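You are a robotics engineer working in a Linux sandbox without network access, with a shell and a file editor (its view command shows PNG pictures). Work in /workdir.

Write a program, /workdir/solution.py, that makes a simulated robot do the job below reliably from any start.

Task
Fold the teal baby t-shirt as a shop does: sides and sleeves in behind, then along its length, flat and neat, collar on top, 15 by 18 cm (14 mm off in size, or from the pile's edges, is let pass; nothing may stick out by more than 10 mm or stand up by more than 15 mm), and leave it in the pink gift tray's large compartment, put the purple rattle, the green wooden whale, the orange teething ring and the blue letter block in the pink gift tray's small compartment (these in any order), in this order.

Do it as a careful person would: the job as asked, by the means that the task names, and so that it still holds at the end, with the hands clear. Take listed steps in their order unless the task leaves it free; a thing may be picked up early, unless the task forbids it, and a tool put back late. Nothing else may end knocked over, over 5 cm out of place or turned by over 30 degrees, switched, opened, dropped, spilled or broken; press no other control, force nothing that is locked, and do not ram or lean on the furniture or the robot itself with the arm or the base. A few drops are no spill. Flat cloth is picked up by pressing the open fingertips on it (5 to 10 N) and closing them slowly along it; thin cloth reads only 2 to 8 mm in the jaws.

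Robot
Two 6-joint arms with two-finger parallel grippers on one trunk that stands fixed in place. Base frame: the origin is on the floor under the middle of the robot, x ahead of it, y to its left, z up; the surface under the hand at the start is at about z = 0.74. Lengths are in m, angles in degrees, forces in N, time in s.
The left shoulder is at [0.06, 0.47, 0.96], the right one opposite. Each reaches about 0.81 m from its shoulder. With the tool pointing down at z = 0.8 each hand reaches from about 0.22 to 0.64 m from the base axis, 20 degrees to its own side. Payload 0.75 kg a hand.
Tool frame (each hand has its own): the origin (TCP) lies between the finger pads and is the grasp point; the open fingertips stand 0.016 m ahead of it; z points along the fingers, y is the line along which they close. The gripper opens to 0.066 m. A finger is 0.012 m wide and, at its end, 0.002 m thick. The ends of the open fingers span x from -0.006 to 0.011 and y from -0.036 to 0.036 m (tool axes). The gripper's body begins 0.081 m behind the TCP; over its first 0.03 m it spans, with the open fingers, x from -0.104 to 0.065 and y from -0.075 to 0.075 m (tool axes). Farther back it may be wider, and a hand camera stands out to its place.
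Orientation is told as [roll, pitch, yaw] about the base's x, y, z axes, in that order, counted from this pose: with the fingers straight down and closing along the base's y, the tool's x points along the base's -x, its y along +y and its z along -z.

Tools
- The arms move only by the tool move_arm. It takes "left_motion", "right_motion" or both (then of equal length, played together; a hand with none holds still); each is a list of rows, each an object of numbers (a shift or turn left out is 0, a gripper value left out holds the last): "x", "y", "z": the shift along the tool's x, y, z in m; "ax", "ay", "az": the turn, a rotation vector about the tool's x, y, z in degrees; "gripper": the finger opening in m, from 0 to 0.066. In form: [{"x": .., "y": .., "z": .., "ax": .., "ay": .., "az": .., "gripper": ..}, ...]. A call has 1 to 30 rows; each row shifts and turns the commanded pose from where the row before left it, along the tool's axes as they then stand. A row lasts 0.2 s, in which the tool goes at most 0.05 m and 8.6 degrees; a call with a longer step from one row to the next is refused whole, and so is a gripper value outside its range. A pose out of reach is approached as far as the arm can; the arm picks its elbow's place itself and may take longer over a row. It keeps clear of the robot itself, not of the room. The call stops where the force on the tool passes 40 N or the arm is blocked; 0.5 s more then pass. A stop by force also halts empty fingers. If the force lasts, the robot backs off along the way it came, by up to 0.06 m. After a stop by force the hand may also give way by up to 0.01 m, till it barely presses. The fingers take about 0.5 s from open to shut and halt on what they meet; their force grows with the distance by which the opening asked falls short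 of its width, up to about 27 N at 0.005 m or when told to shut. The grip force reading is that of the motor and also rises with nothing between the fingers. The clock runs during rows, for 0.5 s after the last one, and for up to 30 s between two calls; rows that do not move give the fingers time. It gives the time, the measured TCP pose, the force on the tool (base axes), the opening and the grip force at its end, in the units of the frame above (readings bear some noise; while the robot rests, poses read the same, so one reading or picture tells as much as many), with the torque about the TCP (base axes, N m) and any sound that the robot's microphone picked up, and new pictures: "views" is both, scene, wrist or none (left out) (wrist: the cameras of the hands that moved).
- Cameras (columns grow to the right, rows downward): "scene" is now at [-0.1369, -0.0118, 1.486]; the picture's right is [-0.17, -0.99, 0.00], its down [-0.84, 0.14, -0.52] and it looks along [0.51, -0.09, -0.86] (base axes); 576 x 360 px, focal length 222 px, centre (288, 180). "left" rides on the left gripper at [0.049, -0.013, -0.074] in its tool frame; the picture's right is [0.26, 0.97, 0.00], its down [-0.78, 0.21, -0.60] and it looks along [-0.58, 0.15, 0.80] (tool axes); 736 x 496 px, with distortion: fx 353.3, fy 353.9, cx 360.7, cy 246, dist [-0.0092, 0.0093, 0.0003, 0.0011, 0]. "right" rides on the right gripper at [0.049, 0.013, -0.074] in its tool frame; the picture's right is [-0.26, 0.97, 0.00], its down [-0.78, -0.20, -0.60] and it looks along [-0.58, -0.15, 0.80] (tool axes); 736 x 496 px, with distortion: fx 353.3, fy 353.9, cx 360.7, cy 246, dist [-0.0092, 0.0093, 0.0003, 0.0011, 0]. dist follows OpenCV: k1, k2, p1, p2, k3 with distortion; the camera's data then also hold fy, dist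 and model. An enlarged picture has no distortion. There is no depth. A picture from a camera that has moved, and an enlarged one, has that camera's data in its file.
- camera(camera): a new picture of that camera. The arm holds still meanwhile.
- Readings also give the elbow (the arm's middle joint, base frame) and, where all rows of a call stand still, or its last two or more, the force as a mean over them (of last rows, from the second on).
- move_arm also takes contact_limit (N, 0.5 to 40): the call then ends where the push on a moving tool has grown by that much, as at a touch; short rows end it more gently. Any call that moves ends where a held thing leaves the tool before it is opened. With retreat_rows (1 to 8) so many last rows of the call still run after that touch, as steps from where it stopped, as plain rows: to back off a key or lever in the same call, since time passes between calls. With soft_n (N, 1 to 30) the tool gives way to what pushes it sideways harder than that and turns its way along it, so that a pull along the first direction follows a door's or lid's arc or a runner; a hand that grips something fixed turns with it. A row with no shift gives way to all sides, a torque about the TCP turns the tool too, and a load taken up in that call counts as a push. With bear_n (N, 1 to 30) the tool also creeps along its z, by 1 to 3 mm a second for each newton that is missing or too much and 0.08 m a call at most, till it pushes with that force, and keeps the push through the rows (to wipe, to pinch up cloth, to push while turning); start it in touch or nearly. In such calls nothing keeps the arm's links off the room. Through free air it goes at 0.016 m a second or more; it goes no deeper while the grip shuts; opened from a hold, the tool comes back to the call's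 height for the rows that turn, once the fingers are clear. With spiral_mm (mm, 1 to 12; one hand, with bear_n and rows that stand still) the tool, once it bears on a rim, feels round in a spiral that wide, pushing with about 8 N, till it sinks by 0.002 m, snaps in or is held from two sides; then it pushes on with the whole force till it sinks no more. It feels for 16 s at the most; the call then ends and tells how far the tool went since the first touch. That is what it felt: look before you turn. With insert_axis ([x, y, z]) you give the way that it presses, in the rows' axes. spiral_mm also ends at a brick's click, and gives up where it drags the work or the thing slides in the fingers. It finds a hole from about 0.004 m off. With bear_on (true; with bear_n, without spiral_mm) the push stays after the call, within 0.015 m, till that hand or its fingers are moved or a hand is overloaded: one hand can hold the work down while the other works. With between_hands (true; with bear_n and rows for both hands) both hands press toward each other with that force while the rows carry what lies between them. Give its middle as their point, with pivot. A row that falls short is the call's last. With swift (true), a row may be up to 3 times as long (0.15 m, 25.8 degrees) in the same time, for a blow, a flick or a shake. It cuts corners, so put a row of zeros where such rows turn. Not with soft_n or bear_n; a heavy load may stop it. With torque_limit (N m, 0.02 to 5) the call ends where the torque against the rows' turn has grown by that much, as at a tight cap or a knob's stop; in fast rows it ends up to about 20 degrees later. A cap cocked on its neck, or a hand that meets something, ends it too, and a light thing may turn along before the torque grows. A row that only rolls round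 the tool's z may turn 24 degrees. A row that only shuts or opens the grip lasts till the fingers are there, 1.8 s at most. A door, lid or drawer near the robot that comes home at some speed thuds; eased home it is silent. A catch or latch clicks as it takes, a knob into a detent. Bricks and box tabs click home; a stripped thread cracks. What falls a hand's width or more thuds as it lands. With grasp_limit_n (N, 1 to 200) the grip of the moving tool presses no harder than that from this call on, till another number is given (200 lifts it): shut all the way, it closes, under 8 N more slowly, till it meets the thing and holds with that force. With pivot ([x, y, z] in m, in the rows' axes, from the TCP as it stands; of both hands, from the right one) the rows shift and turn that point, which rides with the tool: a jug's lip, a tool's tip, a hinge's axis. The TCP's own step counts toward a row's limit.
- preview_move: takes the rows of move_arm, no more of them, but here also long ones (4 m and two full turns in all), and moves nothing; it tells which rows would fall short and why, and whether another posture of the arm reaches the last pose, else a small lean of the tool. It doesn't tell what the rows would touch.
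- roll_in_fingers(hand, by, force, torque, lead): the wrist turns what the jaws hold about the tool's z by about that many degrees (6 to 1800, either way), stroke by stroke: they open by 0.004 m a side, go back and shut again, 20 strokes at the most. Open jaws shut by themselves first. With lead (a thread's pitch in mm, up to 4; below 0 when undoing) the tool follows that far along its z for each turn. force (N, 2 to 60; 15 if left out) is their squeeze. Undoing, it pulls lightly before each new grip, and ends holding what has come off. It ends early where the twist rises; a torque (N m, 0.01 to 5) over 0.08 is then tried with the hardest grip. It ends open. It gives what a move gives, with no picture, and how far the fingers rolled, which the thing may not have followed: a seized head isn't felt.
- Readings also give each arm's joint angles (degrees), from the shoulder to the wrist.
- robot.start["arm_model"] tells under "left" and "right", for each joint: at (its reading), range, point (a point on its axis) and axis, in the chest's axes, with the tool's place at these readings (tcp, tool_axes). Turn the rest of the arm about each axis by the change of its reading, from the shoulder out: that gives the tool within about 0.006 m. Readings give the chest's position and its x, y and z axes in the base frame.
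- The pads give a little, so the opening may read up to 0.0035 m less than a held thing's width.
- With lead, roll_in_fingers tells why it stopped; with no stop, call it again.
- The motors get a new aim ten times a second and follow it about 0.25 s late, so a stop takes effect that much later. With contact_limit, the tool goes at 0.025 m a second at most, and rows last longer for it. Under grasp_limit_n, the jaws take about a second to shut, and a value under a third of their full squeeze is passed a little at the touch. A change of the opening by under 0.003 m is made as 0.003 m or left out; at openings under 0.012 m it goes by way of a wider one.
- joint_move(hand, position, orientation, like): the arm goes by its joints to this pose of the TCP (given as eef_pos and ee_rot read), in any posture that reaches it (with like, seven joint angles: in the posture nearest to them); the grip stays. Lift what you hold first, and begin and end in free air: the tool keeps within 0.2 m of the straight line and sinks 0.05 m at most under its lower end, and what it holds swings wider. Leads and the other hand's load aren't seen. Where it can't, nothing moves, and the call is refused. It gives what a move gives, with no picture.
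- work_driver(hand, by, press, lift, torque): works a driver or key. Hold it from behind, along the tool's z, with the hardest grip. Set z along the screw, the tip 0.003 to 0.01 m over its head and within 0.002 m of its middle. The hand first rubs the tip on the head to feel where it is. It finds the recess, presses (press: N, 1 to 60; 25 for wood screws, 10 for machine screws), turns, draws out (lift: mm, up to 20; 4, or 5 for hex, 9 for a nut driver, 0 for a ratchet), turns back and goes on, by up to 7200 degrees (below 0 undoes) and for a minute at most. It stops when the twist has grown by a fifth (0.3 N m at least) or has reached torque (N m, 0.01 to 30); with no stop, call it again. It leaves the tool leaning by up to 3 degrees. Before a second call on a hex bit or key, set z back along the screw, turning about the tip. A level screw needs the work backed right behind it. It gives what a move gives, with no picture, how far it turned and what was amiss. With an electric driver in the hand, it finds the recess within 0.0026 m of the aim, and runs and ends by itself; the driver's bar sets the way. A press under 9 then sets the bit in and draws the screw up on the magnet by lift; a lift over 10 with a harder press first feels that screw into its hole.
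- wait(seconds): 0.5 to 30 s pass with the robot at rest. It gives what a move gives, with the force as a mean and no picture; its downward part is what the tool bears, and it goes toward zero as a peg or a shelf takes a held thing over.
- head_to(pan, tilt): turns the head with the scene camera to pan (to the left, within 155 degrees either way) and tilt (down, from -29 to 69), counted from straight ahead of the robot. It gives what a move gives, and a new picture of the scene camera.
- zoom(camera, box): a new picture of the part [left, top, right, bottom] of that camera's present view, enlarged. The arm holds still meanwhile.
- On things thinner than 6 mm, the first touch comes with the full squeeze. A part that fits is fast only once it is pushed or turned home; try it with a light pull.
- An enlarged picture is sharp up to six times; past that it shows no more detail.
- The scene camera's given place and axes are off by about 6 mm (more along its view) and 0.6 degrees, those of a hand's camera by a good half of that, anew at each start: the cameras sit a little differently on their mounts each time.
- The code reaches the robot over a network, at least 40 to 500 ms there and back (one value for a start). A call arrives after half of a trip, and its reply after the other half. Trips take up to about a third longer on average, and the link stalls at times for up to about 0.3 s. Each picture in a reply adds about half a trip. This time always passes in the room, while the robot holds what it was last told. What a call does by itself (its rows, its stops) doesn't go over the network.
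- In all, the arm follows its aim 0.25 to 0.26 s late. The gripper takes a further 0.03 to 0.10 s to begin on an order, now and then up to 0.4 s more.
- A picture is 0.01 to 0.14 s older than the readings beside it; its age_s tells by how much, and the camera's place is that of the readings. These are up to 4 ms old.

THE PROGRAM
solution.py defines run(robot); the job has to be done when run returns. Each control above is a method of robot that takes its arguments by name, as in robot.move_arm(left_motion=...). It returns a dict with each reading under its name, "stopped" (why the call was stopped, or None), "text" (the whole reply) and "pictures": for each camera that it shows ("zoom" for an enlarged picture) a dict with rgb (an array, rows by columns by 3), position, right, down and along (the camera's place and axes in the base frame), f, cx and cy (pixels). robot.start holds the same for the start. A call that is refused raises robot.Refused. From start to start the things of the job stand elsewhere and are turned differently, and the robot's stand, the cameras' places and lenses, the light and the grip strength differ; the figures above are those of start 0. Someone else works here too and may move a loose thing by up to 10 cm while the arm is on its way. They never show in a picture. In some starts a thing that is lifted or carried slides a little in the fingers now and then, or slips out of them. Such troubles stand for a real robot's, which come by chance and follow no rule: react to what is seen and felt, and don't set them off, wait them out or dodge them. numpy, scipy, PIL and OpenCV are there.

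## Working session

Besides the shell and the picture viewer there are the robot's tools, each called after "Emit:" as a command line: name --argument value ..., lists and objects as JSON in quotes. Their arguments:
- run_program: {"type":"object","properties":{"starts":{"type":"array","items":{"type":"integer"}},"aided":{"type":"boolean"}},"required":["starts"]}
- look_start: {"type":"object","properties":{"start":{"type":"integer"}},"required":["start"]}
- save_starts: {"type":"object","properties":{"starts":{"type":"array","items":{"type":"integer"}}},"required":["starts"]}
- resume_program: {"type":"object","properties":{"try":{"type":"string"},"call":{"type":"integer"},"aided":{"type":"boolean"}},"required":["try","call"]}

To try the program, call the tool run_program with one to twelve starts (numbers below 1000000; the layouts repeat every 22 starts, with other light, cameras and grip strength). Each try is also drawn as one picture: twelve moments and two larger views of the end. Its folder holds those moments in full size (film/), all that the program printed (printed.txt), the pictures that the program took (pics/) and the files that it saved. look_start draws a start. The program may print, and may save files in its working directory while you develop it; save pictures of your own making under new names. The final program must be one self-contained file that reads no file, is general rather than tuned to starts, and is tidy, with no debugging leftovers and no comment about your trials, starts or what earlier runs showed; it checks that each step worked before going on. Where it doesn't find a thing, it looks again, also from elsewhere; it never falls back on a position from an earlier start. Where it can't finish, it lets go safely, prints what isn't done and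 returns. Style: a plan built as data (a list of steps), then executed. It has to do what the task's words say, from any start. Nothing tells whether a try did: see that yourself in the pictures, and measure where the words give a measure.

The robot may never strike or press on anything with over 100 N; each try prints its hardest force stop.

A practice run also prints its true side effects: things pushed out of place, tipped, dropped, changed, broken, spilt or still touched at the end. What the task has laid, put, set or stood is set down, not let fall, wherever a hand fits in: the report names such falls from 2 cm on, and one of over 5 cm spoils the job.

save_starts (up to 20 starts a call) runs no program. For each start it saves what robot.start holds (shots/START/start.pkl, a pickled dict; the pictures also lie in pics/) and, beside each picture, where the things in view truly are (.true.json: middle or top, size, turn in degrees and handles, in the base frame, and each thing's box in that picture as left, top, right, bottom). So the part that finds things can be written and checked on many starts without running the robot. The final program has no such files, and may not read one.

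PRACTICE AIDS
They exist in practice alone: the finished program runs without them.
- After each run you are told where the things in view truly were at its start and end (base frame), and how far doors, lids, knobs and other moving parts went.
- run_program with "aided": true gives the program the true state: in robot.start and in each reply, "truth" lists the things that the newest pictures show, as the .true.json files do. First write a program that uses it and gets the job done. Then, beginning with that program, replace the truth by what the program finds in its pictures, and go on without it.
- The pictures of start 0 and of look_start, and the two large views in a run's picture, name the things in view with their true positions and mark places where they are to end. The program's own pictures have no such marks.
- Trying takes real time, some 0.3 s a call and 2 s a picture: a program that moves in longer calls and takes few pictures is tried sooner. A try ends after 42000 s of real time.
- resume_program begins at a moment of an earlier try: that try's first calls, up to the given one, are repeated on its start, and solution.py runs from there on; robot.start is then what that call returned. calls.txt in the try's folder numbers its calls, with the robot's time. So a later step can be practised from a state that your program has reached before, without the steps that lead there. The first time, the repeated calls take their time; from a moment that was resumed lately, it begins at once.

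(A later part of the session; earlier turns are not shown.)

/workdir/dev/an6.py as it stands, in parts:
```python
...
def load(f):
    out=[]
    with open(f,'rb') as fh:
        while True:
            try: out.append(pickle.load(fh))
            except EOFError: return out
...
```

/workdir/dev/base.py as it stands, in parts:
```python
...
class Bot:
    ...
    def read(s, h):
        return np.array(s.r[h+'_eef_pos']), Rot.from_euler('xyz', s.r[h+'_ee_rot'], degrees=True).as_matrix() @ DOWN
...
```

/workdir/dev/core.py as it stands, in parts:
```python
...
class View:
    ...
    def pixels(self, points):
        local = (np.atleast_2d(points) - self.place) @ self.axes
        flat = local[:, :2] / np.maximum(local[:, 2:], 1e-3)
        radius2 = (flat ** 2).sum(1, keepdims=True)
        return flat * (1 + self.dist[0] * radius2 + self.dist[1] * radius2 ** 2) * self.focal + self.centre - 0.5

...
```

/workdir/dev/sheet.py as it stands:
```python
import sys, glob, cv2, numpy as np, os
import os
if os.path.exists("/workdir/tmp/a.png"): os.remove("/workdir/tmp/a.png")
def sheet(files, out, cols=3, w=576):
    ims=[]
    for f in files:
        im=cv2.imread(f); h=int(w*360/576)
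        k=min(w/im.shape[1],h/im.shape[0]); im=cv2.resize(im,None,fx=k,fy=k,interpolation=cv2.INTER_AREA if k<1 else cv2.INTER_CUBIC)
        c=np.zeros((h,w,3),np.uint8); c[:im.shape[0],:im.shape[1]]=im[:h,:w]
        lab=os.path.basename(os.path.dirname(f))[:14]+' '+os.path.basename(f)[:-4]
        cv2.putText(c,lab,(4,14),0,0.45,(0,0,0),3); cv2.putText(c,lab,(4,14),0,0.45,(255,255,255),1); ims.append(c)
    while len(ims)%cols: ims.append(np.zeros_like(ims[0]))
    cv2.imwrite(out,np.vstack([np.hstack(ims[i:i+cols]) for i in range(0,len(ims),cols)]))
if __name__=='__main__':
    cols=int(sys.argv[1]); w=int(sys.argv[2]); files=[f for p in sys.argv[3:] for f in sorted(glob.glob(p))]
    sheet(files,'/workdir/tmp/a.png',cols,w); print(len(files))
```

View /workdir/tmp/b.png

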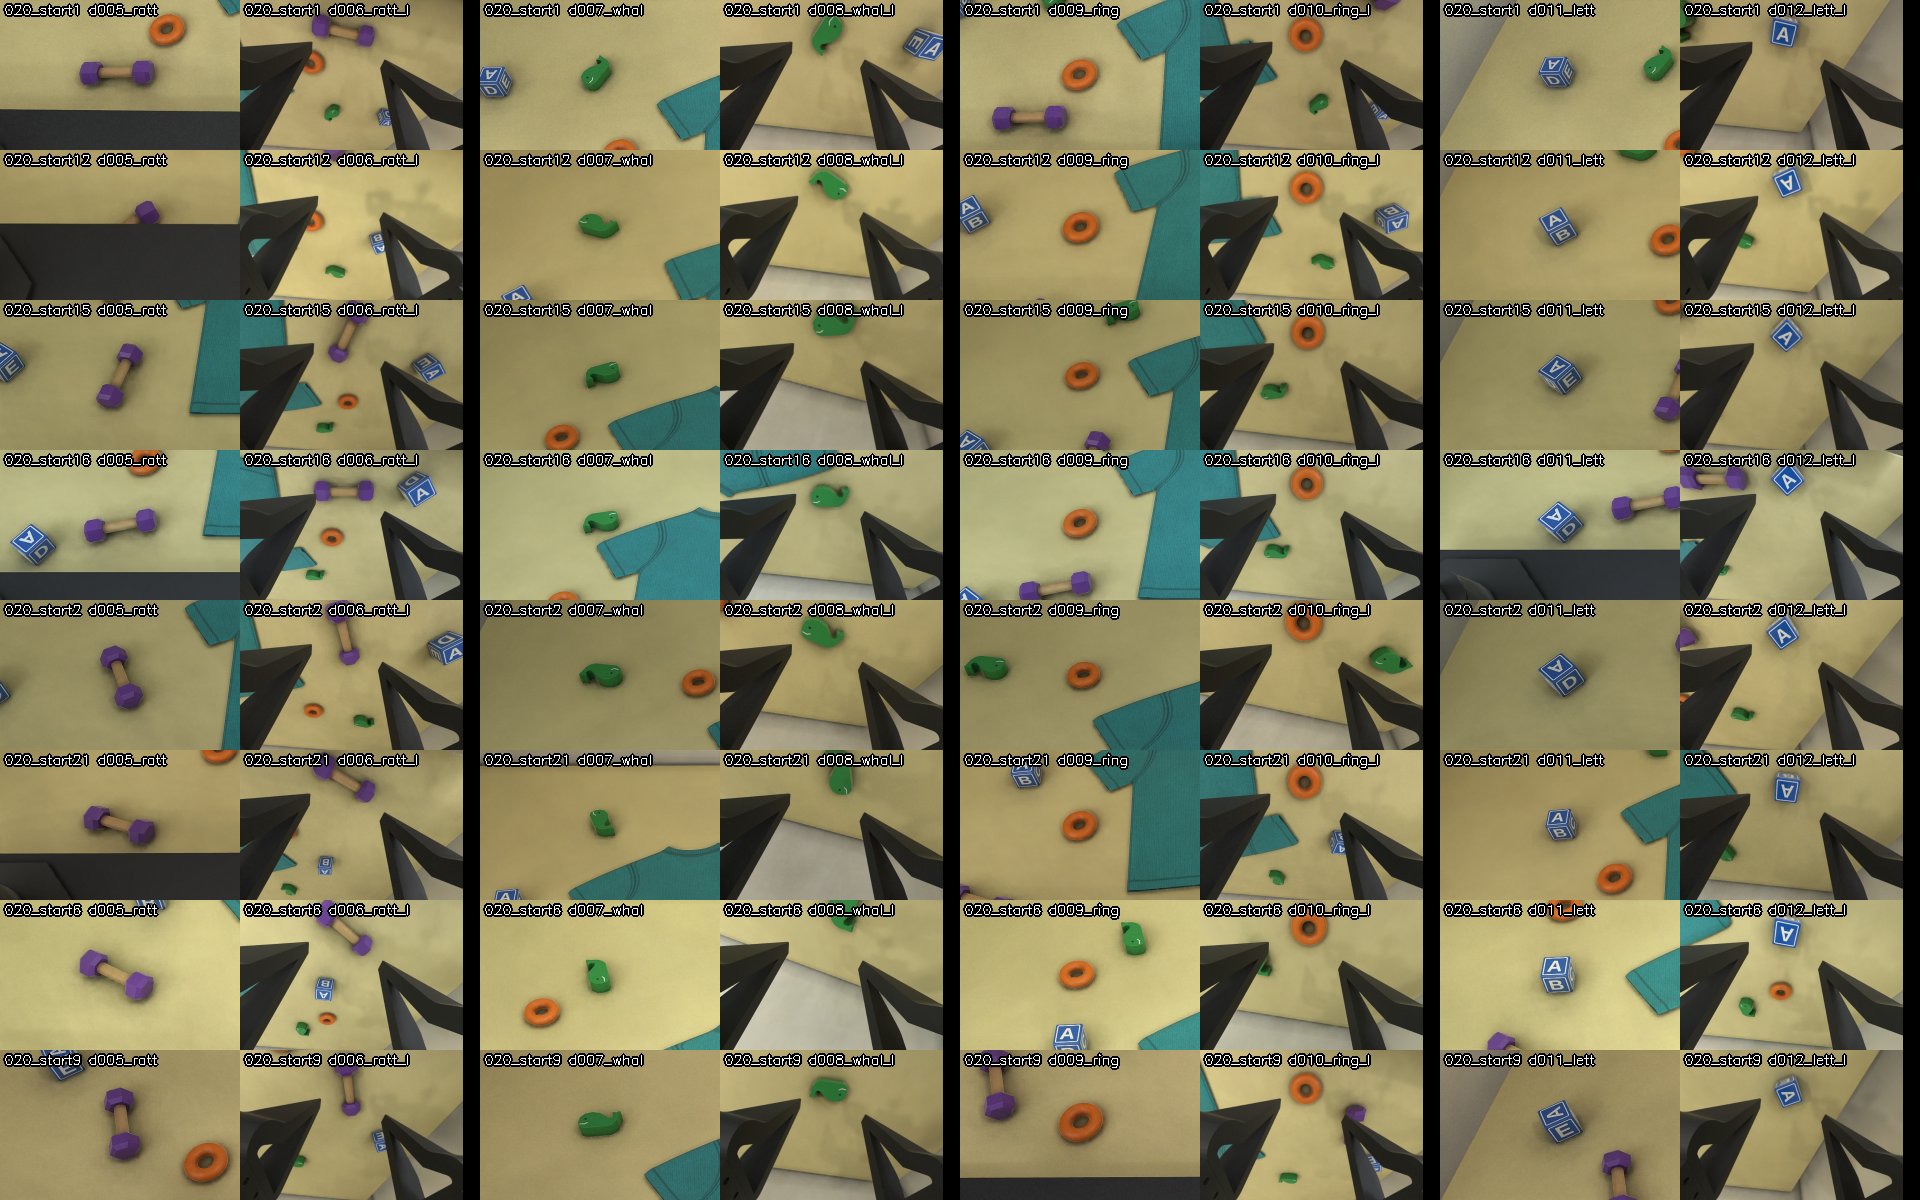

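```bash
cd /workdir; for s in 4 26 48 70 92 114; do echo == $s; grep '^#' runs/012_start$s/log.txt | grep -v calib | cut -c1-200; done; sed -n '20,200p' runs/012_start114/log.txt | cut -c1-230
```

```text
== 4
# goal Frame(0.2989, -0.0758, 22.0) got Frame(0.2935, -0.0701, 20.1)
# tilts [8, 11] [30, 0]
# short Frame(0.2848, -0.0572, 20.2) 1.0 575 fold (array([0.072 , 0.0726]), array([0.02, 0.29]))
# done Frame(0.2818, -0.0555, 20.7) 1.0 478 fold (array([0.0718, 0.0719]), array([0.02, 0.31]))
# 0.763
# slid Frame(0.2745, 0.0733, -12.3) 1.0 480 fold (array([0.0791, 0.0769]), array([0.02, 0.31]))
# goal Frame(0.2803, 0.0774, -14.0)
# tilts [8, 12] [31, 0]
# short Frame(0.2735, 0.0696, -12.8) 1.0 397 fold (array([0.0938, 0.0864]), array([0.02, 0.28]))
# done Frame(0.2727, 0.0686, -12.8) 0.95 400 fold (array([0.0933, 0.0838]), array([0.02, 0.31]))
# 0.763
== 26
# goal Frame(0.2989, -0.0758, 22.0) got Frame(0.2949, -0.0715, 20.4)
# tilts [8, 9] [29, 0]
# short Frame(0.2867, -0.0592, 20.9) 1.0 577 fold (array([0.077, 0.073]), array([0.02, 0.31]))
# done Frame(0.2841, -0.0623, 22.1) 1.0 473 fold (array([0.0782, 0.0721]), array([0.02, 0.31]))
# 0.761
# slid Frame(0.2737, 0.0727, -11.9) 1.0 482 fold (array([0.0799, 0.0773]), array([0.02, 0.31]))
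# goal Frame(0.2803, 0.0774, -14.0)
# tilts [8, 11] [30, 0]
# short Frame(0.2716, 0.0662, -11.8) 1.0 423 fold (array([0.0852, 0.0858]), array([0.02, 0.29]))
# done Frame(0.2701, 0.0629, -10.6) 0.95 401 fold (array([0.0848, 0.0871]), array([0.02, 0.31]))
# 0.762
== 48
# goal Frame(0.2989, -0.0758, 22.0) got Frame(0.2927, -0.0681, 19.9)
# tilts [8, 12] [30, 25]
# short Frame(0.2877, -0.0624, 21.6) 1.0 776 fold (array([0.0577, 0.1463]), array([0.19, 0.3 ]))
# done Frame(0.2880, -0.0635, 21.7) 1.0 478 fold (array([0.0864, 0.0795]), array([0.02, 0.31]))
# 0.762
# slid Frame(0.2839, -0.0122, 11.4) 0.73 487 fold (array([0.0846, 0.0749]), array([0.02, 0.31]))
# goal Frame(0.2803, 0.0774, -14.0)
# tilts [8, 49] [33, 25]
# short Frame(0.2986, 0.0048, 5.7) 1.0 785 fold (array([0.1382, 0.16  ]), array([0.02, 0.31]))
# done Frame(0.2952, 0.0239, 1.9) 0.84 498 fold (array([0.1361, 0.1688]), array([0.02, 0.31]))
# 0.765
== 70
# goal Frame(0.2989, -0.0758, 22.0) got Frame(0.2919, -0.0671, 19.4)
# tilts [4, 6] [29, 0]
# short Frame(0.2907, -0.0599, 20.1) 1.0 411 fold (array([0.1237, 0.1678]), array([0.02, 0.31]))
# done Frame(0.2903, -0.0611, 20.3) 1.0 559 fold (array([0.1238, 0.1686]), array([0.02, 0.31]))
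# 0.753
# slid Frame(0.2706, 0.0715, -11.5) 1.0 583 fold (array([0.1189, 0.1674]), array([0.02, 0.31]))
# goal Frame(0.2803, 0.0774, -14.0)
# tilts [4, 5] [48, 0]
== 92
# goal Frame(0.2989, -0.0758, 22.0) got Frame(0.2899, -0.0684, 19.9)
# tilts [12, 18] [29, 25]
# short Frame(0.2860, -0.0600, 20.7) 1.0 665 fold (array([0.0814, 0.0756]), array([0.02, 0.3 ]))
# done Frame(0.2847, -0.0614, 21.2) 1.0 480 fold (array([0.0837, 0.0765]), array([0.02, 0.31]))
# 0.761
# slid Frame(0.2779, 0.0729, -12.5) 1.0 488 fold (array([0.0864, 0.0823]), array([0.02, 0.31]))
# goal Frame(0.2803, 0.0774, -14.0)
# tilts [12, 21] [35, 25]
# short Frame(0.2763, 0.0686, -12.6) 1.0 438 fold (array([0.0913, 0.081 ]), array([0.02, 0.26]))
# done Frame(0.2769, 0.0681, -11.4) 0.94 408 fold (array([0.0879, 0.0843]), array([0.02, 0.31]))
# 0.765
== 114
# goal Frame(0.3100, -0.0713, 22.0) got Frame(0.3025, -0.0649, 19.8)
# tilts [8, 11] [31, 25]
# short Frame(0.2989, -0.0579, 21.5) 1.0 661 fold (array([0.0817, 0.0687]), array([0.02, 0.28]))
# done Frame(0.2973, -0.0585, 22.4) 1.0 473 fold (array([0.0808, 0.0701]), array([0.02, 0.31]))
# 0.762
# slid Frame(0.2854, 0.0673, -11.5) 1.0 484 fold (array([0.084 , 0.0749]), array([0.02, 0.31]))
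# goal Frame(0.2920, 0.0745, -14.0)
# tilts [8, 14] [32, 25]
# short Frame(0.2813, 0.0578, -10.9) 1.0 422 fold (array([0.0812, 0.081 ]), array([0.02, 0.28]))
# done Frame(0.2811, 0.0599, -11.5) 0.97 778 fold (array([0.0812, 0.0809]), array([0.02, 0.31]))
# 0.766
slide     w130 t46.0 | l [438  80 744] e[7 5 5] r[ 0 -1  2] F[-9 11  8] o65.9 g0 | r [501 -91 742] e[-2  2  5] r[0 0 0] F[-14 -12   5] o65.9 g0 
withdraw  w149 t47.8 | l [431  82 822] e[  0   6 -18] r[1 1 0] F[ 0 -1 -5] o66.0 g0 | r [499 -96 822] e[ -4  -2 -18] r[-1  2  0] F[ 8  6 -4] o66.0 g0 
withdraw  w151 t51.4 | l [304 458 968] e[ 4 -2 -2] r[0 0 0] F[ 7 -1  1] o66.0 g0 | r [ 302 -459  968] e[ 2  1 -2] r[1 0 0] F[6 0 1] o66.0 g0 
# goal Frame(0.3100, -0.0713, 22.0) got Frame(0.3025, -0.0649, 19.8)
lower     w154 t55.8 | l [457 197 782] e[3 1 4] r[0 0 0] F[-3  1  3] o19.9 g0 | r [274  64 781] e[-1 -1  3] r[0 0 0] F[ -4 -14   2] o20.4 g0 
lower     w155 t56.8 | l [458 195 767] e[3 0 5] r[ 0 -1  0] F[ 2 -1  3] o19.9 g0 | r [275  67 766] e[0 2 4] r[0 0 0] F[-2 -7  3] o20.4 g0 
lower     w156 t57.9 | l [455 195 756] e[ 0 -1  5] r[ 0 -1  0] F[ 1 -1  3] o19.9 g0 | r [276  67 757] e[1 2 6] r[0 0 0] F[1 3 2] o20.4 g0 
press     w181 t59.7 | l [452 196 743] e[ 2 -3  8] r[-1 -1  0] F[-1  2  7] o19.6 g0 | r [275  66 744] e[ 5  5 13] r[ 1 -1  0] F[ 3 10 11] o20.0 g0 
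pinch     w238 t61.9 | l [451 197 743] e[ 1 -2  8] r[-1 -1  0] F[-3  2 11] o2.2 g33 | r [275  66 744] e[ 5  4 12] r[ 1 -1  0] F[ 1  3 10] o1.2 g24 
# tilts [8, 11] [31, 25]
carry_ove w276 t63.2 | l [449 199 755] e[ -3   3 -11] r[1 1 0] F[ 4 -3 -5] o2.2 g32 | r [274  61 747] e[ -1  -4 -11] r[-1  0  0] F[ 1  4 -4] o1.2 g24 
carry_ove w420 t67.4 | l [527  16 764] e[1 4 0] r[0 0 1] F[-12  11   2] o2.2 g32 | r [301   2 771] e[2 4 7] r[1 0 0] F[0 1 2] o1.0 g24 
# short Frame(0.2989, -0.0579, 21.5) 1.0 661 fold (array([0.0817, 0.0687]), array([0.02, 0.28]))
fold_side w465 t68.8 | l [530  11 753] e[3 4 1] r[1 0 0] F[-10  12   5] o2.2 g32 | r [302  -9 759] e[2 5 7] r[ 1 -1  0] F[1 1 3] o1.0 g23 
fold_side w494 t70.3 | l [530   9 753] e[3 2 1] r[0 0 0] F[-8  9  3] o24.1 g0 | r [303 -10 758] e[2 4 6] r[1 0 0] F[0 1 2] o24.1 g0 
withdraw  w509 t71.9 | l [529  11 820] e[  1   4 -20] r[1 1 0] F[ 10 -10  -4] o24.2 g0 | r [298 -17 828] e[ -3  -4 -12] r[-1  1  0] F[-1  0 -5] o24.1 g0 
withdraw  w512 t76.1 | r [ 296 -457  963] e[-4  3 -7] r[1 1 0] F[ 0  0 -4] o24.1 g0 | l [303 459 968] e[ 3 -1 -2] r[0 0 0] F[6 0 0] o24.2 g0 
# done Frame(0.2973, -0.0585, 22.4) 1.0 473 fold (array([0.0808, 0.0701]), array([0.02, 0.31]))
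# 0.762
lower     w515 t79.8 | l [492  77 785] e[1 2 0] r[0 0 0] F[-13  12   0] o66.0 g0 | r [ 445 -102  784] e[ 0 -1  5] r[0 0 0] F[-4 -3  2] o66.0 g0 
lower     w515 t80.8 | l [492  76 766] e[1 1 1] r[0 0 0] F[-11  11   2] o66.0 g0 | r [ 445 -101  763] e[1 0 4] r[0 0 0] F[-4 -4  3] o66.0 g0 
press     w536 t82.8 | l [492  78 747] e[4 0 3] r[0 0 0] F[-12  11   3] o66.0 g0 | r [ 443 -100  744] e[1 3 5] r[1 0 0] F[2 1 3] o66.0 g0 
slide     w601 t86.3 | l [525  68 747] e[ 1 -3  5] r[0 0 1] F[-10   7   4] o66.0 g0 | r [386 -50 743] e[3 0 4] r[0 0 0] F[-2 -4  6] o65.9 g0 
slide     w614 t87.1 | l [526  68 747] e[-2 -5  5] r[0 0 0] F[-12  10   5] o66.0 g0 | r [384 -48 743] e[ 3 -1  4] r[0 0 0] F[-6 -9  4] o65.9 g0 
withdraw  w631 t88.9 | l [523  75 819] e[ -4   2 -21] r[1 1 0] F[ 0 -1 -5] o66.0 g0 | r [378 -50 826] e[ -3  -4 -14] r[-1  1  0] F[ 1  1 -4] o66.0 g0 
withdraw  w633 t92.6 | r [ 300 -458  967] e[ 0  2 -3] r[1 0 0] F[6 1 1] o66.0 g0 | l [302 461 967] e[ 2  1 -3] r[-1  0  0] F[7 0 1] o66.0 g0 
# slid Frame(0.2854, 0.0673, -11.5) 1.0 484 fold (array([0.084 , 0.0749]), array([0.02, 0.31]))
# goal Frame(0.2920, 0.0745, -14.0)
lower     w636 t97.0 | r [ 471 -168  781] e[-2  1  3] r[0 0 0] F[-4 -3  2] o20.2 g0 | l [279 -62 778] e[2 4 0] r[0 0 0] F[-5 14  2] o20.3 g0 
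lower     w637 t97.9 | r [ 472 -167  766] e[-2  1  4] r[0 0 0] F[-3 -2  3] o20.2 g0 | l [278 -64 760] e[ 2  2 -2] r[1 0 0] F[-5 15  3] o20.3 g0 
lower     w641 t98.9 | r [ 472 -169  753] e[-1  0  2] r[0 1 0] F[-5 -4  2] o20.2 g0 | l [278 -66 750] e[ 1  0 -1] r[1 0 0] F[-3 11  3] o20.3 g0 
press     w663 t100.9 | r [ 472 -169  741] e[4 4 7] r[1 0 0] F[0 0 6] o19.9 g0 | l [278 -67 745] e[ 6 -6 14] r[ 0 -1  0] F[-1  4 17] o18.9 g0 
pinch     w756 t108.6 | r [ 472 -169  741] e[4 4 7] r[1 0 0] F[-4 -2  7] o4.2 g4 | l [277 -70 745] e[ 6 -9 13] r[-1 -1  0] F[ 0  2 14] o2.2 g31 
# tilts [8, 14] [32, 25]
carry_ove w780 t110.5 | r [ 468 -169  752] e[ -4  -2 -11] r[0 2 0] F[ 4  2 -6] o2.2 g34 | l [278 -67 746] e[  1   3 -13] r[1 0 0] F[  5 -19  -3] o2.0 g30 
carry_ove w827 t114.5 | r [516  10 774] e[ 1 -2  2] r[ 0  1 -1] F[-10 -12   3] o2.2 g33 | l [296  14 769] e[ 3 -1  5] r[ 0 -1  0] F[ 2 -2  3] o1.2 g28 
# short Frame(0.2813, 0.0578, -10.9) 1.0 422 fold (array([0.0812, 0.081 ]), array([0.02, 0.28]))
fold_side w838 t115.8 | r [517  25 763] e[1 0 3] r[0 0 0] F[3 3 1] o2.2 g33 | l [296  24 756] e[ 3 -2  4] r[ 0 -1  0] F[ 2 -2  2] o1.2 g28 
fold_side w852 t117.4 | r [517  24 762] e[1 0 2] r[0 0 0] F[-2 -3  2] o24.2 g0 | l [297  24 754] e[ 3 -1  2] r[ 0 -1  0] F[ 2 -2  2] o24.2 g0 
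withdraw  w864 t118.9 | l [292  32 826] e[ -1   7 -14] r[2 0 0] F[ 0  0 -5] o24.2 g0 | r [513  19 819] e[ -3  -5 -21] r[-1  1 -1] F[ 4  6 -5] o24.2 g0 
withdraw  w867 t123.1 | l [296 458 963] e[-4 -2 -7] r[-1  1  0] F[ 1 -1 -5] o24.2 g0 | r [ 300 -457  970] e[0 3 0] r[1 0 0] F[5 0 0] o24.2 g0 
# done Frame(0.2811, 0.0599, -11.5) 0.97 778 fold (array([0.0812, 0.0809]), array([0.02, 0.31]))
# 0.766
```

```bash
cd /workdir; python3 dev/sheet.py 4 480 'runs/012_start114/d0*.jpg' 'runs/014_start114/d0*pack.jpg' 'runs/015_start114/d0*done.jpg'; cp tmp/a.png tmp/b.png
```

```text
19
```

View /workdir/tmp/b.png

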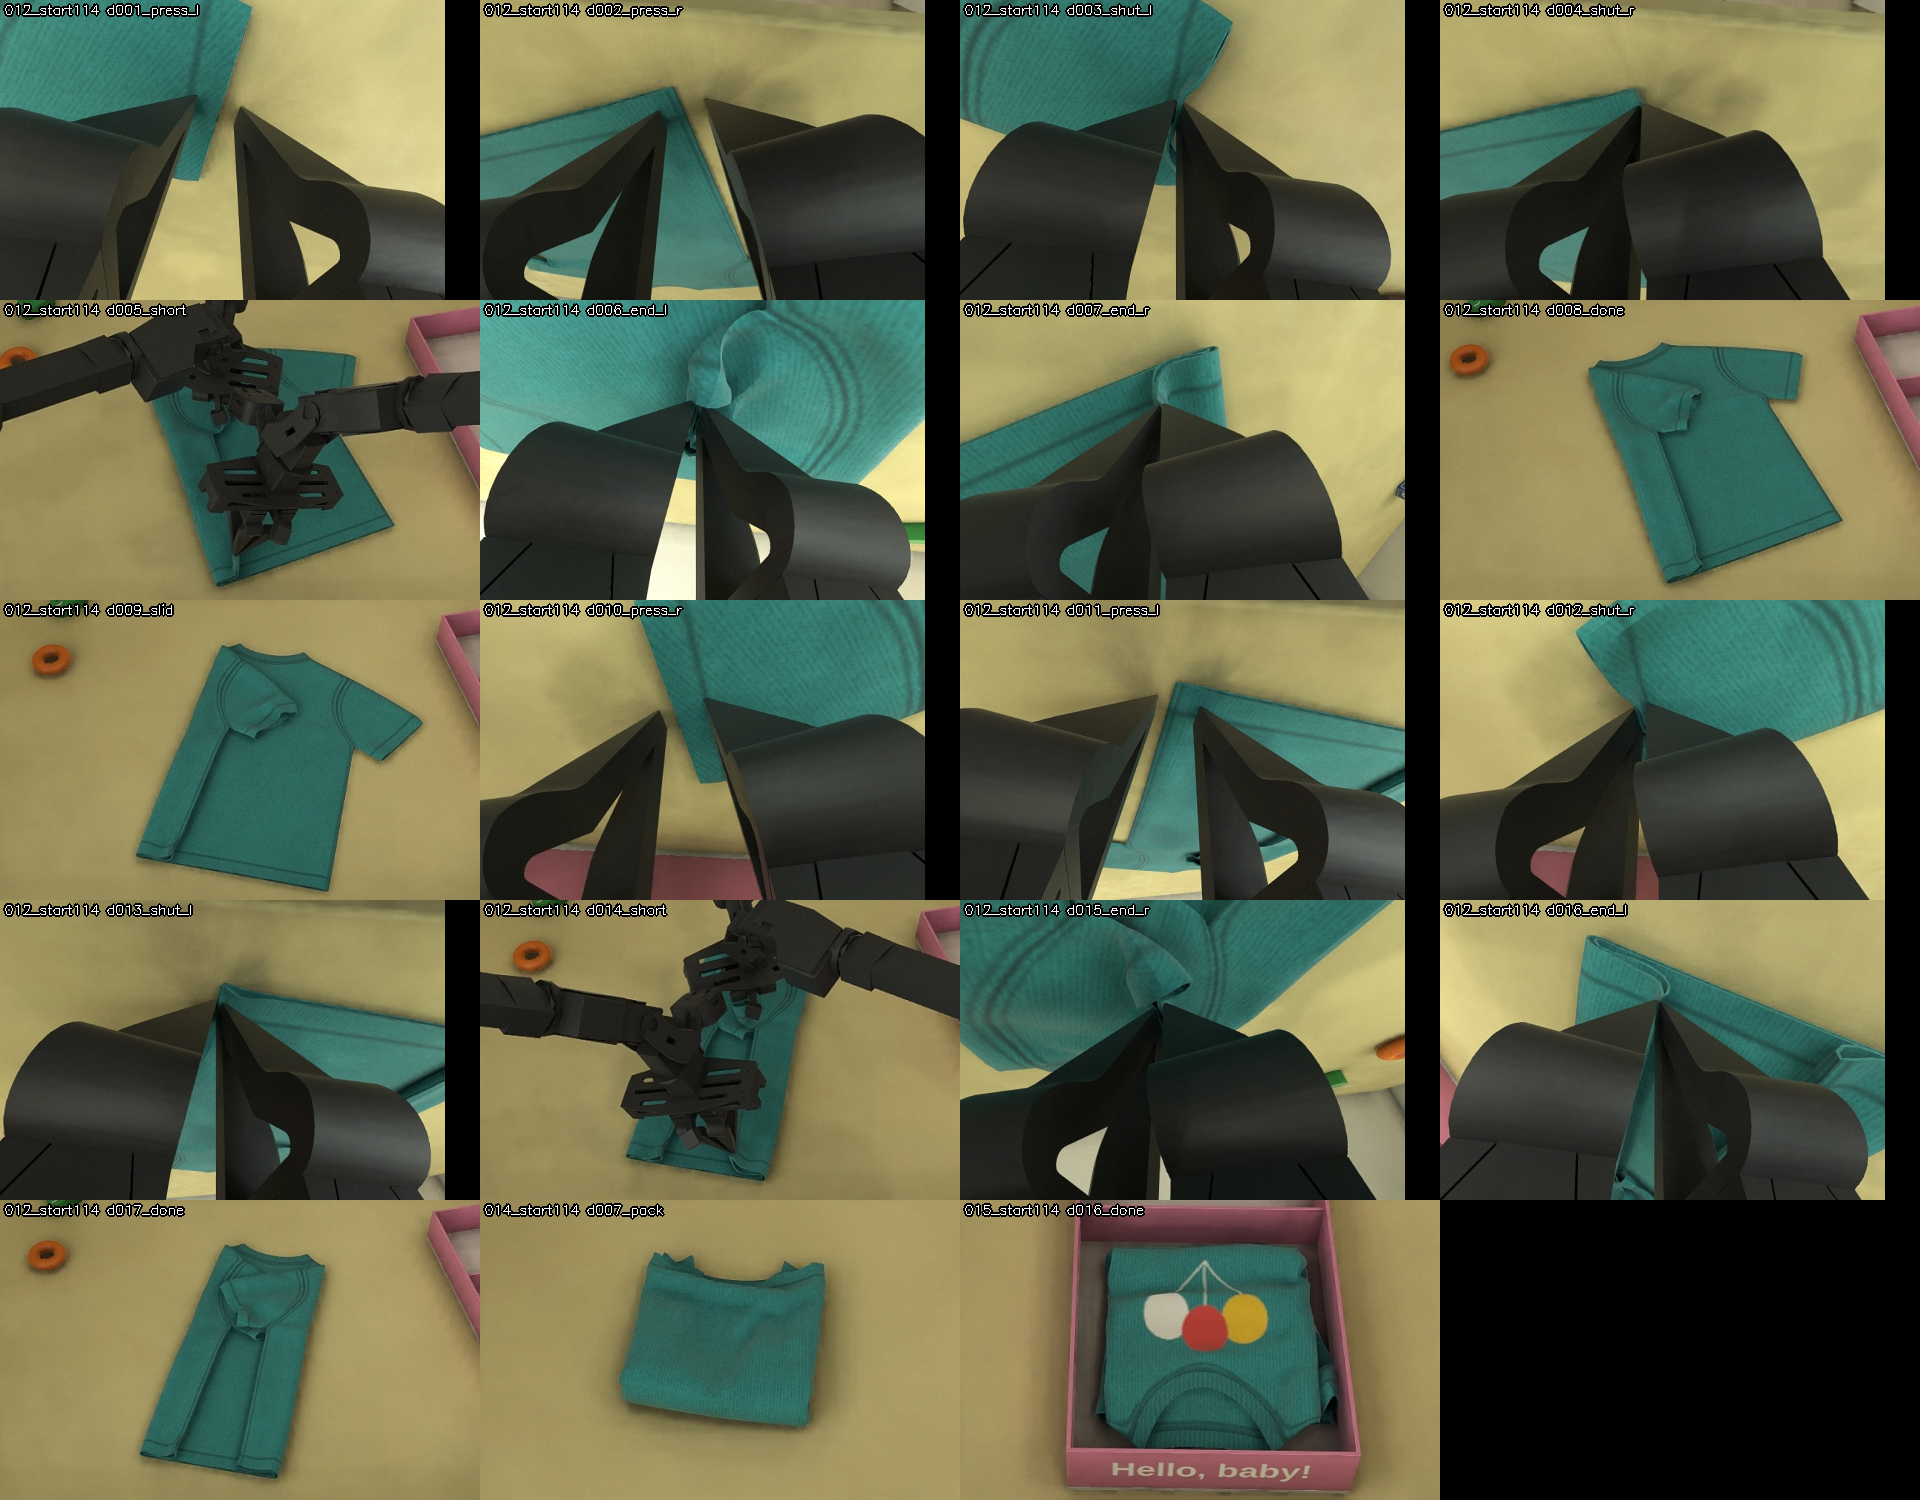

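```bash
cd /workdir; cat > dev/load.py <<'E'
import pickle, cv2, numpy as np, glob
def views(run, G):
    out=[]
    with open(run+'/views.pkl','rb') as f:
        while True:
            try: n,tag,d=pickle.load(f)
            except EOFError: break
            v=G['View'].__new__(G['View']); v.__dict__.update(d); v.rgb=cv2.imread('%s/d%03d_%s.jpg'%(run,n,tag))[...,::-1].copy(); v.tag=tag; v.n=n
            out.append(v)
    return out
E
python3 - <<'E'
import sys; sys.path.insert(0,'dev')
G={}; exec(open('dev/core.py').read(),G); from load import *
names={'ratt':'purple rattle','whal':'green wooden whale','ring':'orange teething ring','lett':'blue letter block'}
from collections import defaultdict
for key,name in names.items():
  for r in sorted(glob.glob('runs/020_*')):
    T=pickle.load(open(r+'/truth.pkl','rb')); o=''
    for v in views(r,G):
        if v.tag[:4]==key:
            c=v.pixels(np.array(T[name]['centre']))[0].astype(int)
            hsv=cv2.cvtColor(cv2.GaussianBlur(v.rgb,(0,0),0.8),cv2.COLOR_RGB2HSV).astype(int)
            p=hsv[max(0,c[1]-70):max(c[1]+70,0),max(0,c[0]-90):c[0]+90].reshape(-1,3)
            if not len(p): continue
            tab=np.median(p,0)
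            lo,hi={'ratt':(115,160),'whal':(45,80),'ring':(3,17),'lett':(98,122)}[key]
            q=p[(p[:,0]>=lo)&(p[:,0]<=hi)&(p[:,1]>70)&(p[:,2]>30)]
            if len(q)>10: o+=' | tab %s H%s S%s V%s'%(tab.astype(int),*[np.percentile(q[:,k],[3,50,97]).astype(int) for k in range(3)])
    print(key,o)
for r in sorted(glob.glob('runs/020_*')):
    v=[v for v in views(r,G) if v.tag=='tray'][0]
    hsv=cv2.cvtColor(cv2.GaussianBlur(v.rgb,(0,0),0.8),cv2.COLOR_RGB2HSV).astype(int); p=hsv.reshape(-1,3); p[:,0]=(p[:,0]+20)%180-20+180*((p[:,0]+20)%180<30)
    q=p[(p[:,0]>150)&(p[:,1]>50)&(p[:,2]>50)]
    t=p[(p[:,0]>80)&(p[:,0]<98)&(p[:,1]>100)]; b=p[(p[:,0]>=98)&(p[:,0]<125)&(p[:,2]>90)]
    print('tray',*[np.percentile(q[:,k],[3,50,97]).astype(int) for k in range(3)],'teal',*[np.percentile(t[:,k],[3,50,97]).astype(int) for k in range(3)],'bluetable',np.median(b,0))
im=cv2.cvtColor(cv2.imread('runs/015_start114/d016_done.jpg'),cv2.COLOR_BGR2HSV); print(im.shape, im[153,294],im[140,335],im[140,245],im[40,170],im[200,160])
E
```

```text
ratt  | tab [ 24  93 144] H[135 136 145] S[ 79 131 145] V[ 74 109 127] | tab [ 22 101 131] H[137 139 148] S[ 83 126 135] V[ 81 107 123]
ratt  | tab [24 28 45] H[138 140 150] S[ 79 119 141] V[ 57  83 105] | tab [ 24 101 171] H[137 144 152] S[ 73  92 118] V[ 91 101 133]
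ratt  | tab [ 25  95 141] H[134 137 146] S[ 80 125 138] V[ 67  95 131] | tab [ 23  97 140] H[136 138 149] S[ 74 120 140] V[ 74 102 127]
ratt  | tab [ 29  73 155] H[132 133 137] S[ 86 134 149] V[ 93 121 143] | tab [ 27  78 146] H[133 134 138] S[ 89 134 140] V[ 95 122 139]
ratt  | tab [ 26  92 130] H[134 137 145] S[ 85 120 141] V[ 55  96 115] | tab [ 23  98 152] H[136 139 152] S[ 76 119 137] V[ 73 109 127]
ratt  | tab [ 23 104 125] H[137 140 155] S[ 81 110 131] V[ 51  93 106] | tab [ 23  97 127] H[136 137 145] S[ 85 125 138] V[ 80 105 113]
ratt  | tab [ 26  94 161] H[135 137 148] S[ 79 119 134] V[ 73 133 149] | tab [ 26  88 155] H[134 135 143] S[ 84 127 139] V[104 132 147]
ratt  | tab [ 23  98 136] H[136 140 150] S[ 84 122 141] V[ 53  93 121] | tab [ 24  95 147] H[136 138 148] S[ 79 121 138] V[ 67 102 122]
whal  | tab [ 25  91 171] H[47 63 65] S[113 145 159] V[ 68 116 122] | tab [ 23 100 145] H[48 63 65] S[107 152 159] V[ 85 116 124]
whal  | tab [ 24 105 166] H[47 59 63] S[124 148 156] V[ 72 108 114] | tab [ 25 103 162] H[47 63 64] S[112 154 158] V[116 131 142]
whal  | tab [ 26  99 147] H[48 61 64] S[118 149 168] V[ 45  96 105] | tab [ 26 103 114] H[48 63 64] S[116 145 152] V[ 63 109 115]
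whal  | tab [ 29  74 174] H[47 65 67] S[ 88 148 167] V[ 57 127 142] | tab [ 28  80 145] H[47 66 67] S[ 96 153 162] V[ 76 124 130]
whal  | tab [ 26  96 133] H[47 62 65] S[117 150 182] V[39 88 97] | tab [ 25 104 132] H[46 63 64] S[116 151 157] V[ 90 114 123]
whal  | tab [ 23 107 162] H[47 59 62] S[120 142 152] V[ 69 104 109] | tab [ 26 101 114] H[48 63 64] S[113 143 151] V[ 87 105 112]
whal  | tab [ 26  95 194] H[48 62 64] S[117 147 173] V[ 73 138 144] | tab [ 28  95 131] H[50 64 65] S[115 150 155] V[ 49 129 131]
whal  | tab [ 23  99 157] H[48 60 64] S[121 145 154] V[ 67 101 110] | tab [ 25  99 142] H[47 64 65] S[113 155 161] V[ 94 109 115]
ring  | tab [ 24  90 182] H[11 12 16] S[131 200 214] V[ 99 181 203] | tab [ 21 102 162] H[10 12 17] S[126 204 219] V[ 66 170 187]
ring  | tab [ 23 103 178] H[11 12 17] S[141 206 219] V[ 87 175 196] | tab [ 23 104 183] H[11 12 16] S[143 204 218] V[100 191 210]
ring  | tab [ 25  98 154] H[11 12 17] S[142 206 219] V[ 79 154 176] | tab [ 22 104 164] H[11 12 17] S[133 205 219] V[ 62 171 193]
ring  | tab [ 28  73 183] H[11 13 16] S[132 193 207] V[ 92 178 197] | tab [ 25  83 174] H[11 12 16] S[133 195 211] V[100 181 197]
ring  | tab [ 25  95 146] H[11 12 16] S[140 204 220] V[ 70 147 166] | tab [ 19 122 168] H[11 12 17] S[137 206 220] V[ 59 180 199]
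ring  | tab [ 23 104 173] H[10 12 17] S[135 205 220] V[ 71 167 190] | tab [ 22 103 172] H[11 12 17] S[120 202 218] V[ 70 179 197]
ring  | tab [ 25  96 195] H[11 13 16] S[145 203 215] V[102 197 220] | tab [ 22 103 174] H[11 12 17] S[137 202 214] V[ 60 185 204]
ring  | tab [ 22 101 156] H[10 12 17] S[129 204 220] V[ 81 160 178] | tab [ 23  98 172] H[10 12 16] S[135 201 217] V[103 183 200]
lett  | tab [ 25  91 158] H[107 109 111] S[ 74 131 174] V[ 81 122 156] | tab [ 23  97 141] H[107 109 111] S[ 79 176 219] V[101 128 144]
lett  | tab [ 24 102 161] H[106 109 110] S[ 75 133 174] V[ 78 121 138] | tab [ 24  97 173] H[106 108 110] S[ 78 169 217] V[126 152 166]
lett  | tab [ 26  94 141] H[104 108 110] S[ 75 137 180] V[ 66 110 134] | tab [ 25  92 150] H[107 108 111] S[ 77 167 220] V[105 133 152]
lett  | tab [ 30  70 154] H[106 109 110] S[ 75 144 189] V[ 76 150 180] | tab [ 28  73 154] H[107 108 110] S[ 79 182 222] V[131 159 193]
lett  | tab [ 27  89 130] H[106 109 110] S[ 77 149 186] V[ 69 107 131] | tab [ 24  93 160] H[106 108 110] S[ 78 175 220] V[113 142 161]
lett  | tab [ 23 104 159] H[107 109 111] S[ 75 132 175] V[ 82 117 146] | tab [ 24  93 143] H[107 108 110] S[ 78 171 220] V[108 132 150]
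lett  | tab [ 26  91 190] H[105 108 109] S[ 74 138 173] V[102 150 178] | tab [ 26  83 170] H[106 108 109] S[ 79 182 221] V[132 163 186]
lett  | tab [ 23  98 135] H[108 110 112] S[ 77 145 172] V[ 72 103 126] | tab [ 24  93 146] H[107 108 110] S[ 76 163 217] V[108 128 146]
tray [170 173 185] [ 58 103 113] [100 155 194] teal [89 90 90] [129 143 150] [107 124 131] bluetable [100.  56. 184.]
tray [172 174 187] [ 56 106 116] [ 95 145 188] teal [85 86 87] [124 139 145] [100 116 122] bluetable [ 98.  37. 159.]
tray [171 174 185] [ 56 104 114] [ 87 140 173] teal [87 88 89] [125 143 148] [ 90 106 110] bluetable [ 98.  50. 158.]
tray [165 168 179] [ 57  93 105] [109 162 196] teal [90 92 92] [129 151 157] [111 136 142] bluetable [101.  72. 197.]
tray [170 173 183] [ 59 103 116] [ 87 134 162] teal [88 89 90] [128 146 152] [ 85 103 107] bluetable [ 98.  54. 149.]
tray [172 175 188] [ 52 106 118] [ 89 139 181] teal [85 87 87] [120 137 144] [ 90 108 113] bluetable [ 99.  42. 144.]
tray [172 175 186] [ 59  98 110] [119 174 215] teal [86 87 88] [127 142 148] [123 146 152] bluetable [ 98.   48.  201.5]
tray [170 173 185] [ 60 107 119] [ 95 141 179] teal [88 89 90] [121 138 145] [ 93 111 117] bluetable [101.  45. 165.]
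(360, 576, 3) [  3 180 167] [ 22 202 188] [ 24  38 187] [177 113  72] [18 68 64]
```

```bash
cd /workdir; python3 - <<'E'
import sys; sys.path.insert(0,'dev')
G={}; exec(open('dev/core.py').read(),G); from load import *
names={'ratt':('purple rattle',.025),'whal':('green wooden whale',.02),'ring':('orange teething ring',.01),'lett':('blue letter block',.036)}
rows=[]
for key,(name,h) in names.items():
  row=[]
  for r in sorted(glob.glob('runs/020_*')):
    T=pickle.load(open(r+'/truth.pkl','rb'))[name]
    v=[v for v in views(r,G) if v.tag==key+'_l'][0]
    F=G['Frame'](*T['centre'][:2],T['yaw'])
    g=np.mgrid[0.06:-0.06:240j,-0.06:0.06:240j]
    P=F.origin+g[1].reshape(-1,1)*F.u+g[0].reshape(-1,1)*F.v+[0,0,h]
    px=v.pixels(P).reshape(240,240,2).astype(np.float32)
    im=cv2.remap(v.rgb[...,::-1],px[...,0],px[...,1],cv2.INTER_LINEAR); im[120,::4]=255; im[::4,120]=255; im[117:124,::20]=255; im[::20,117:124]=255
    row.append(im)
  rows.append(np.hstack(row))
cv2.imwrite('tmp/b.png',np.vstack(rows))
E
```

```text
(no output)
```

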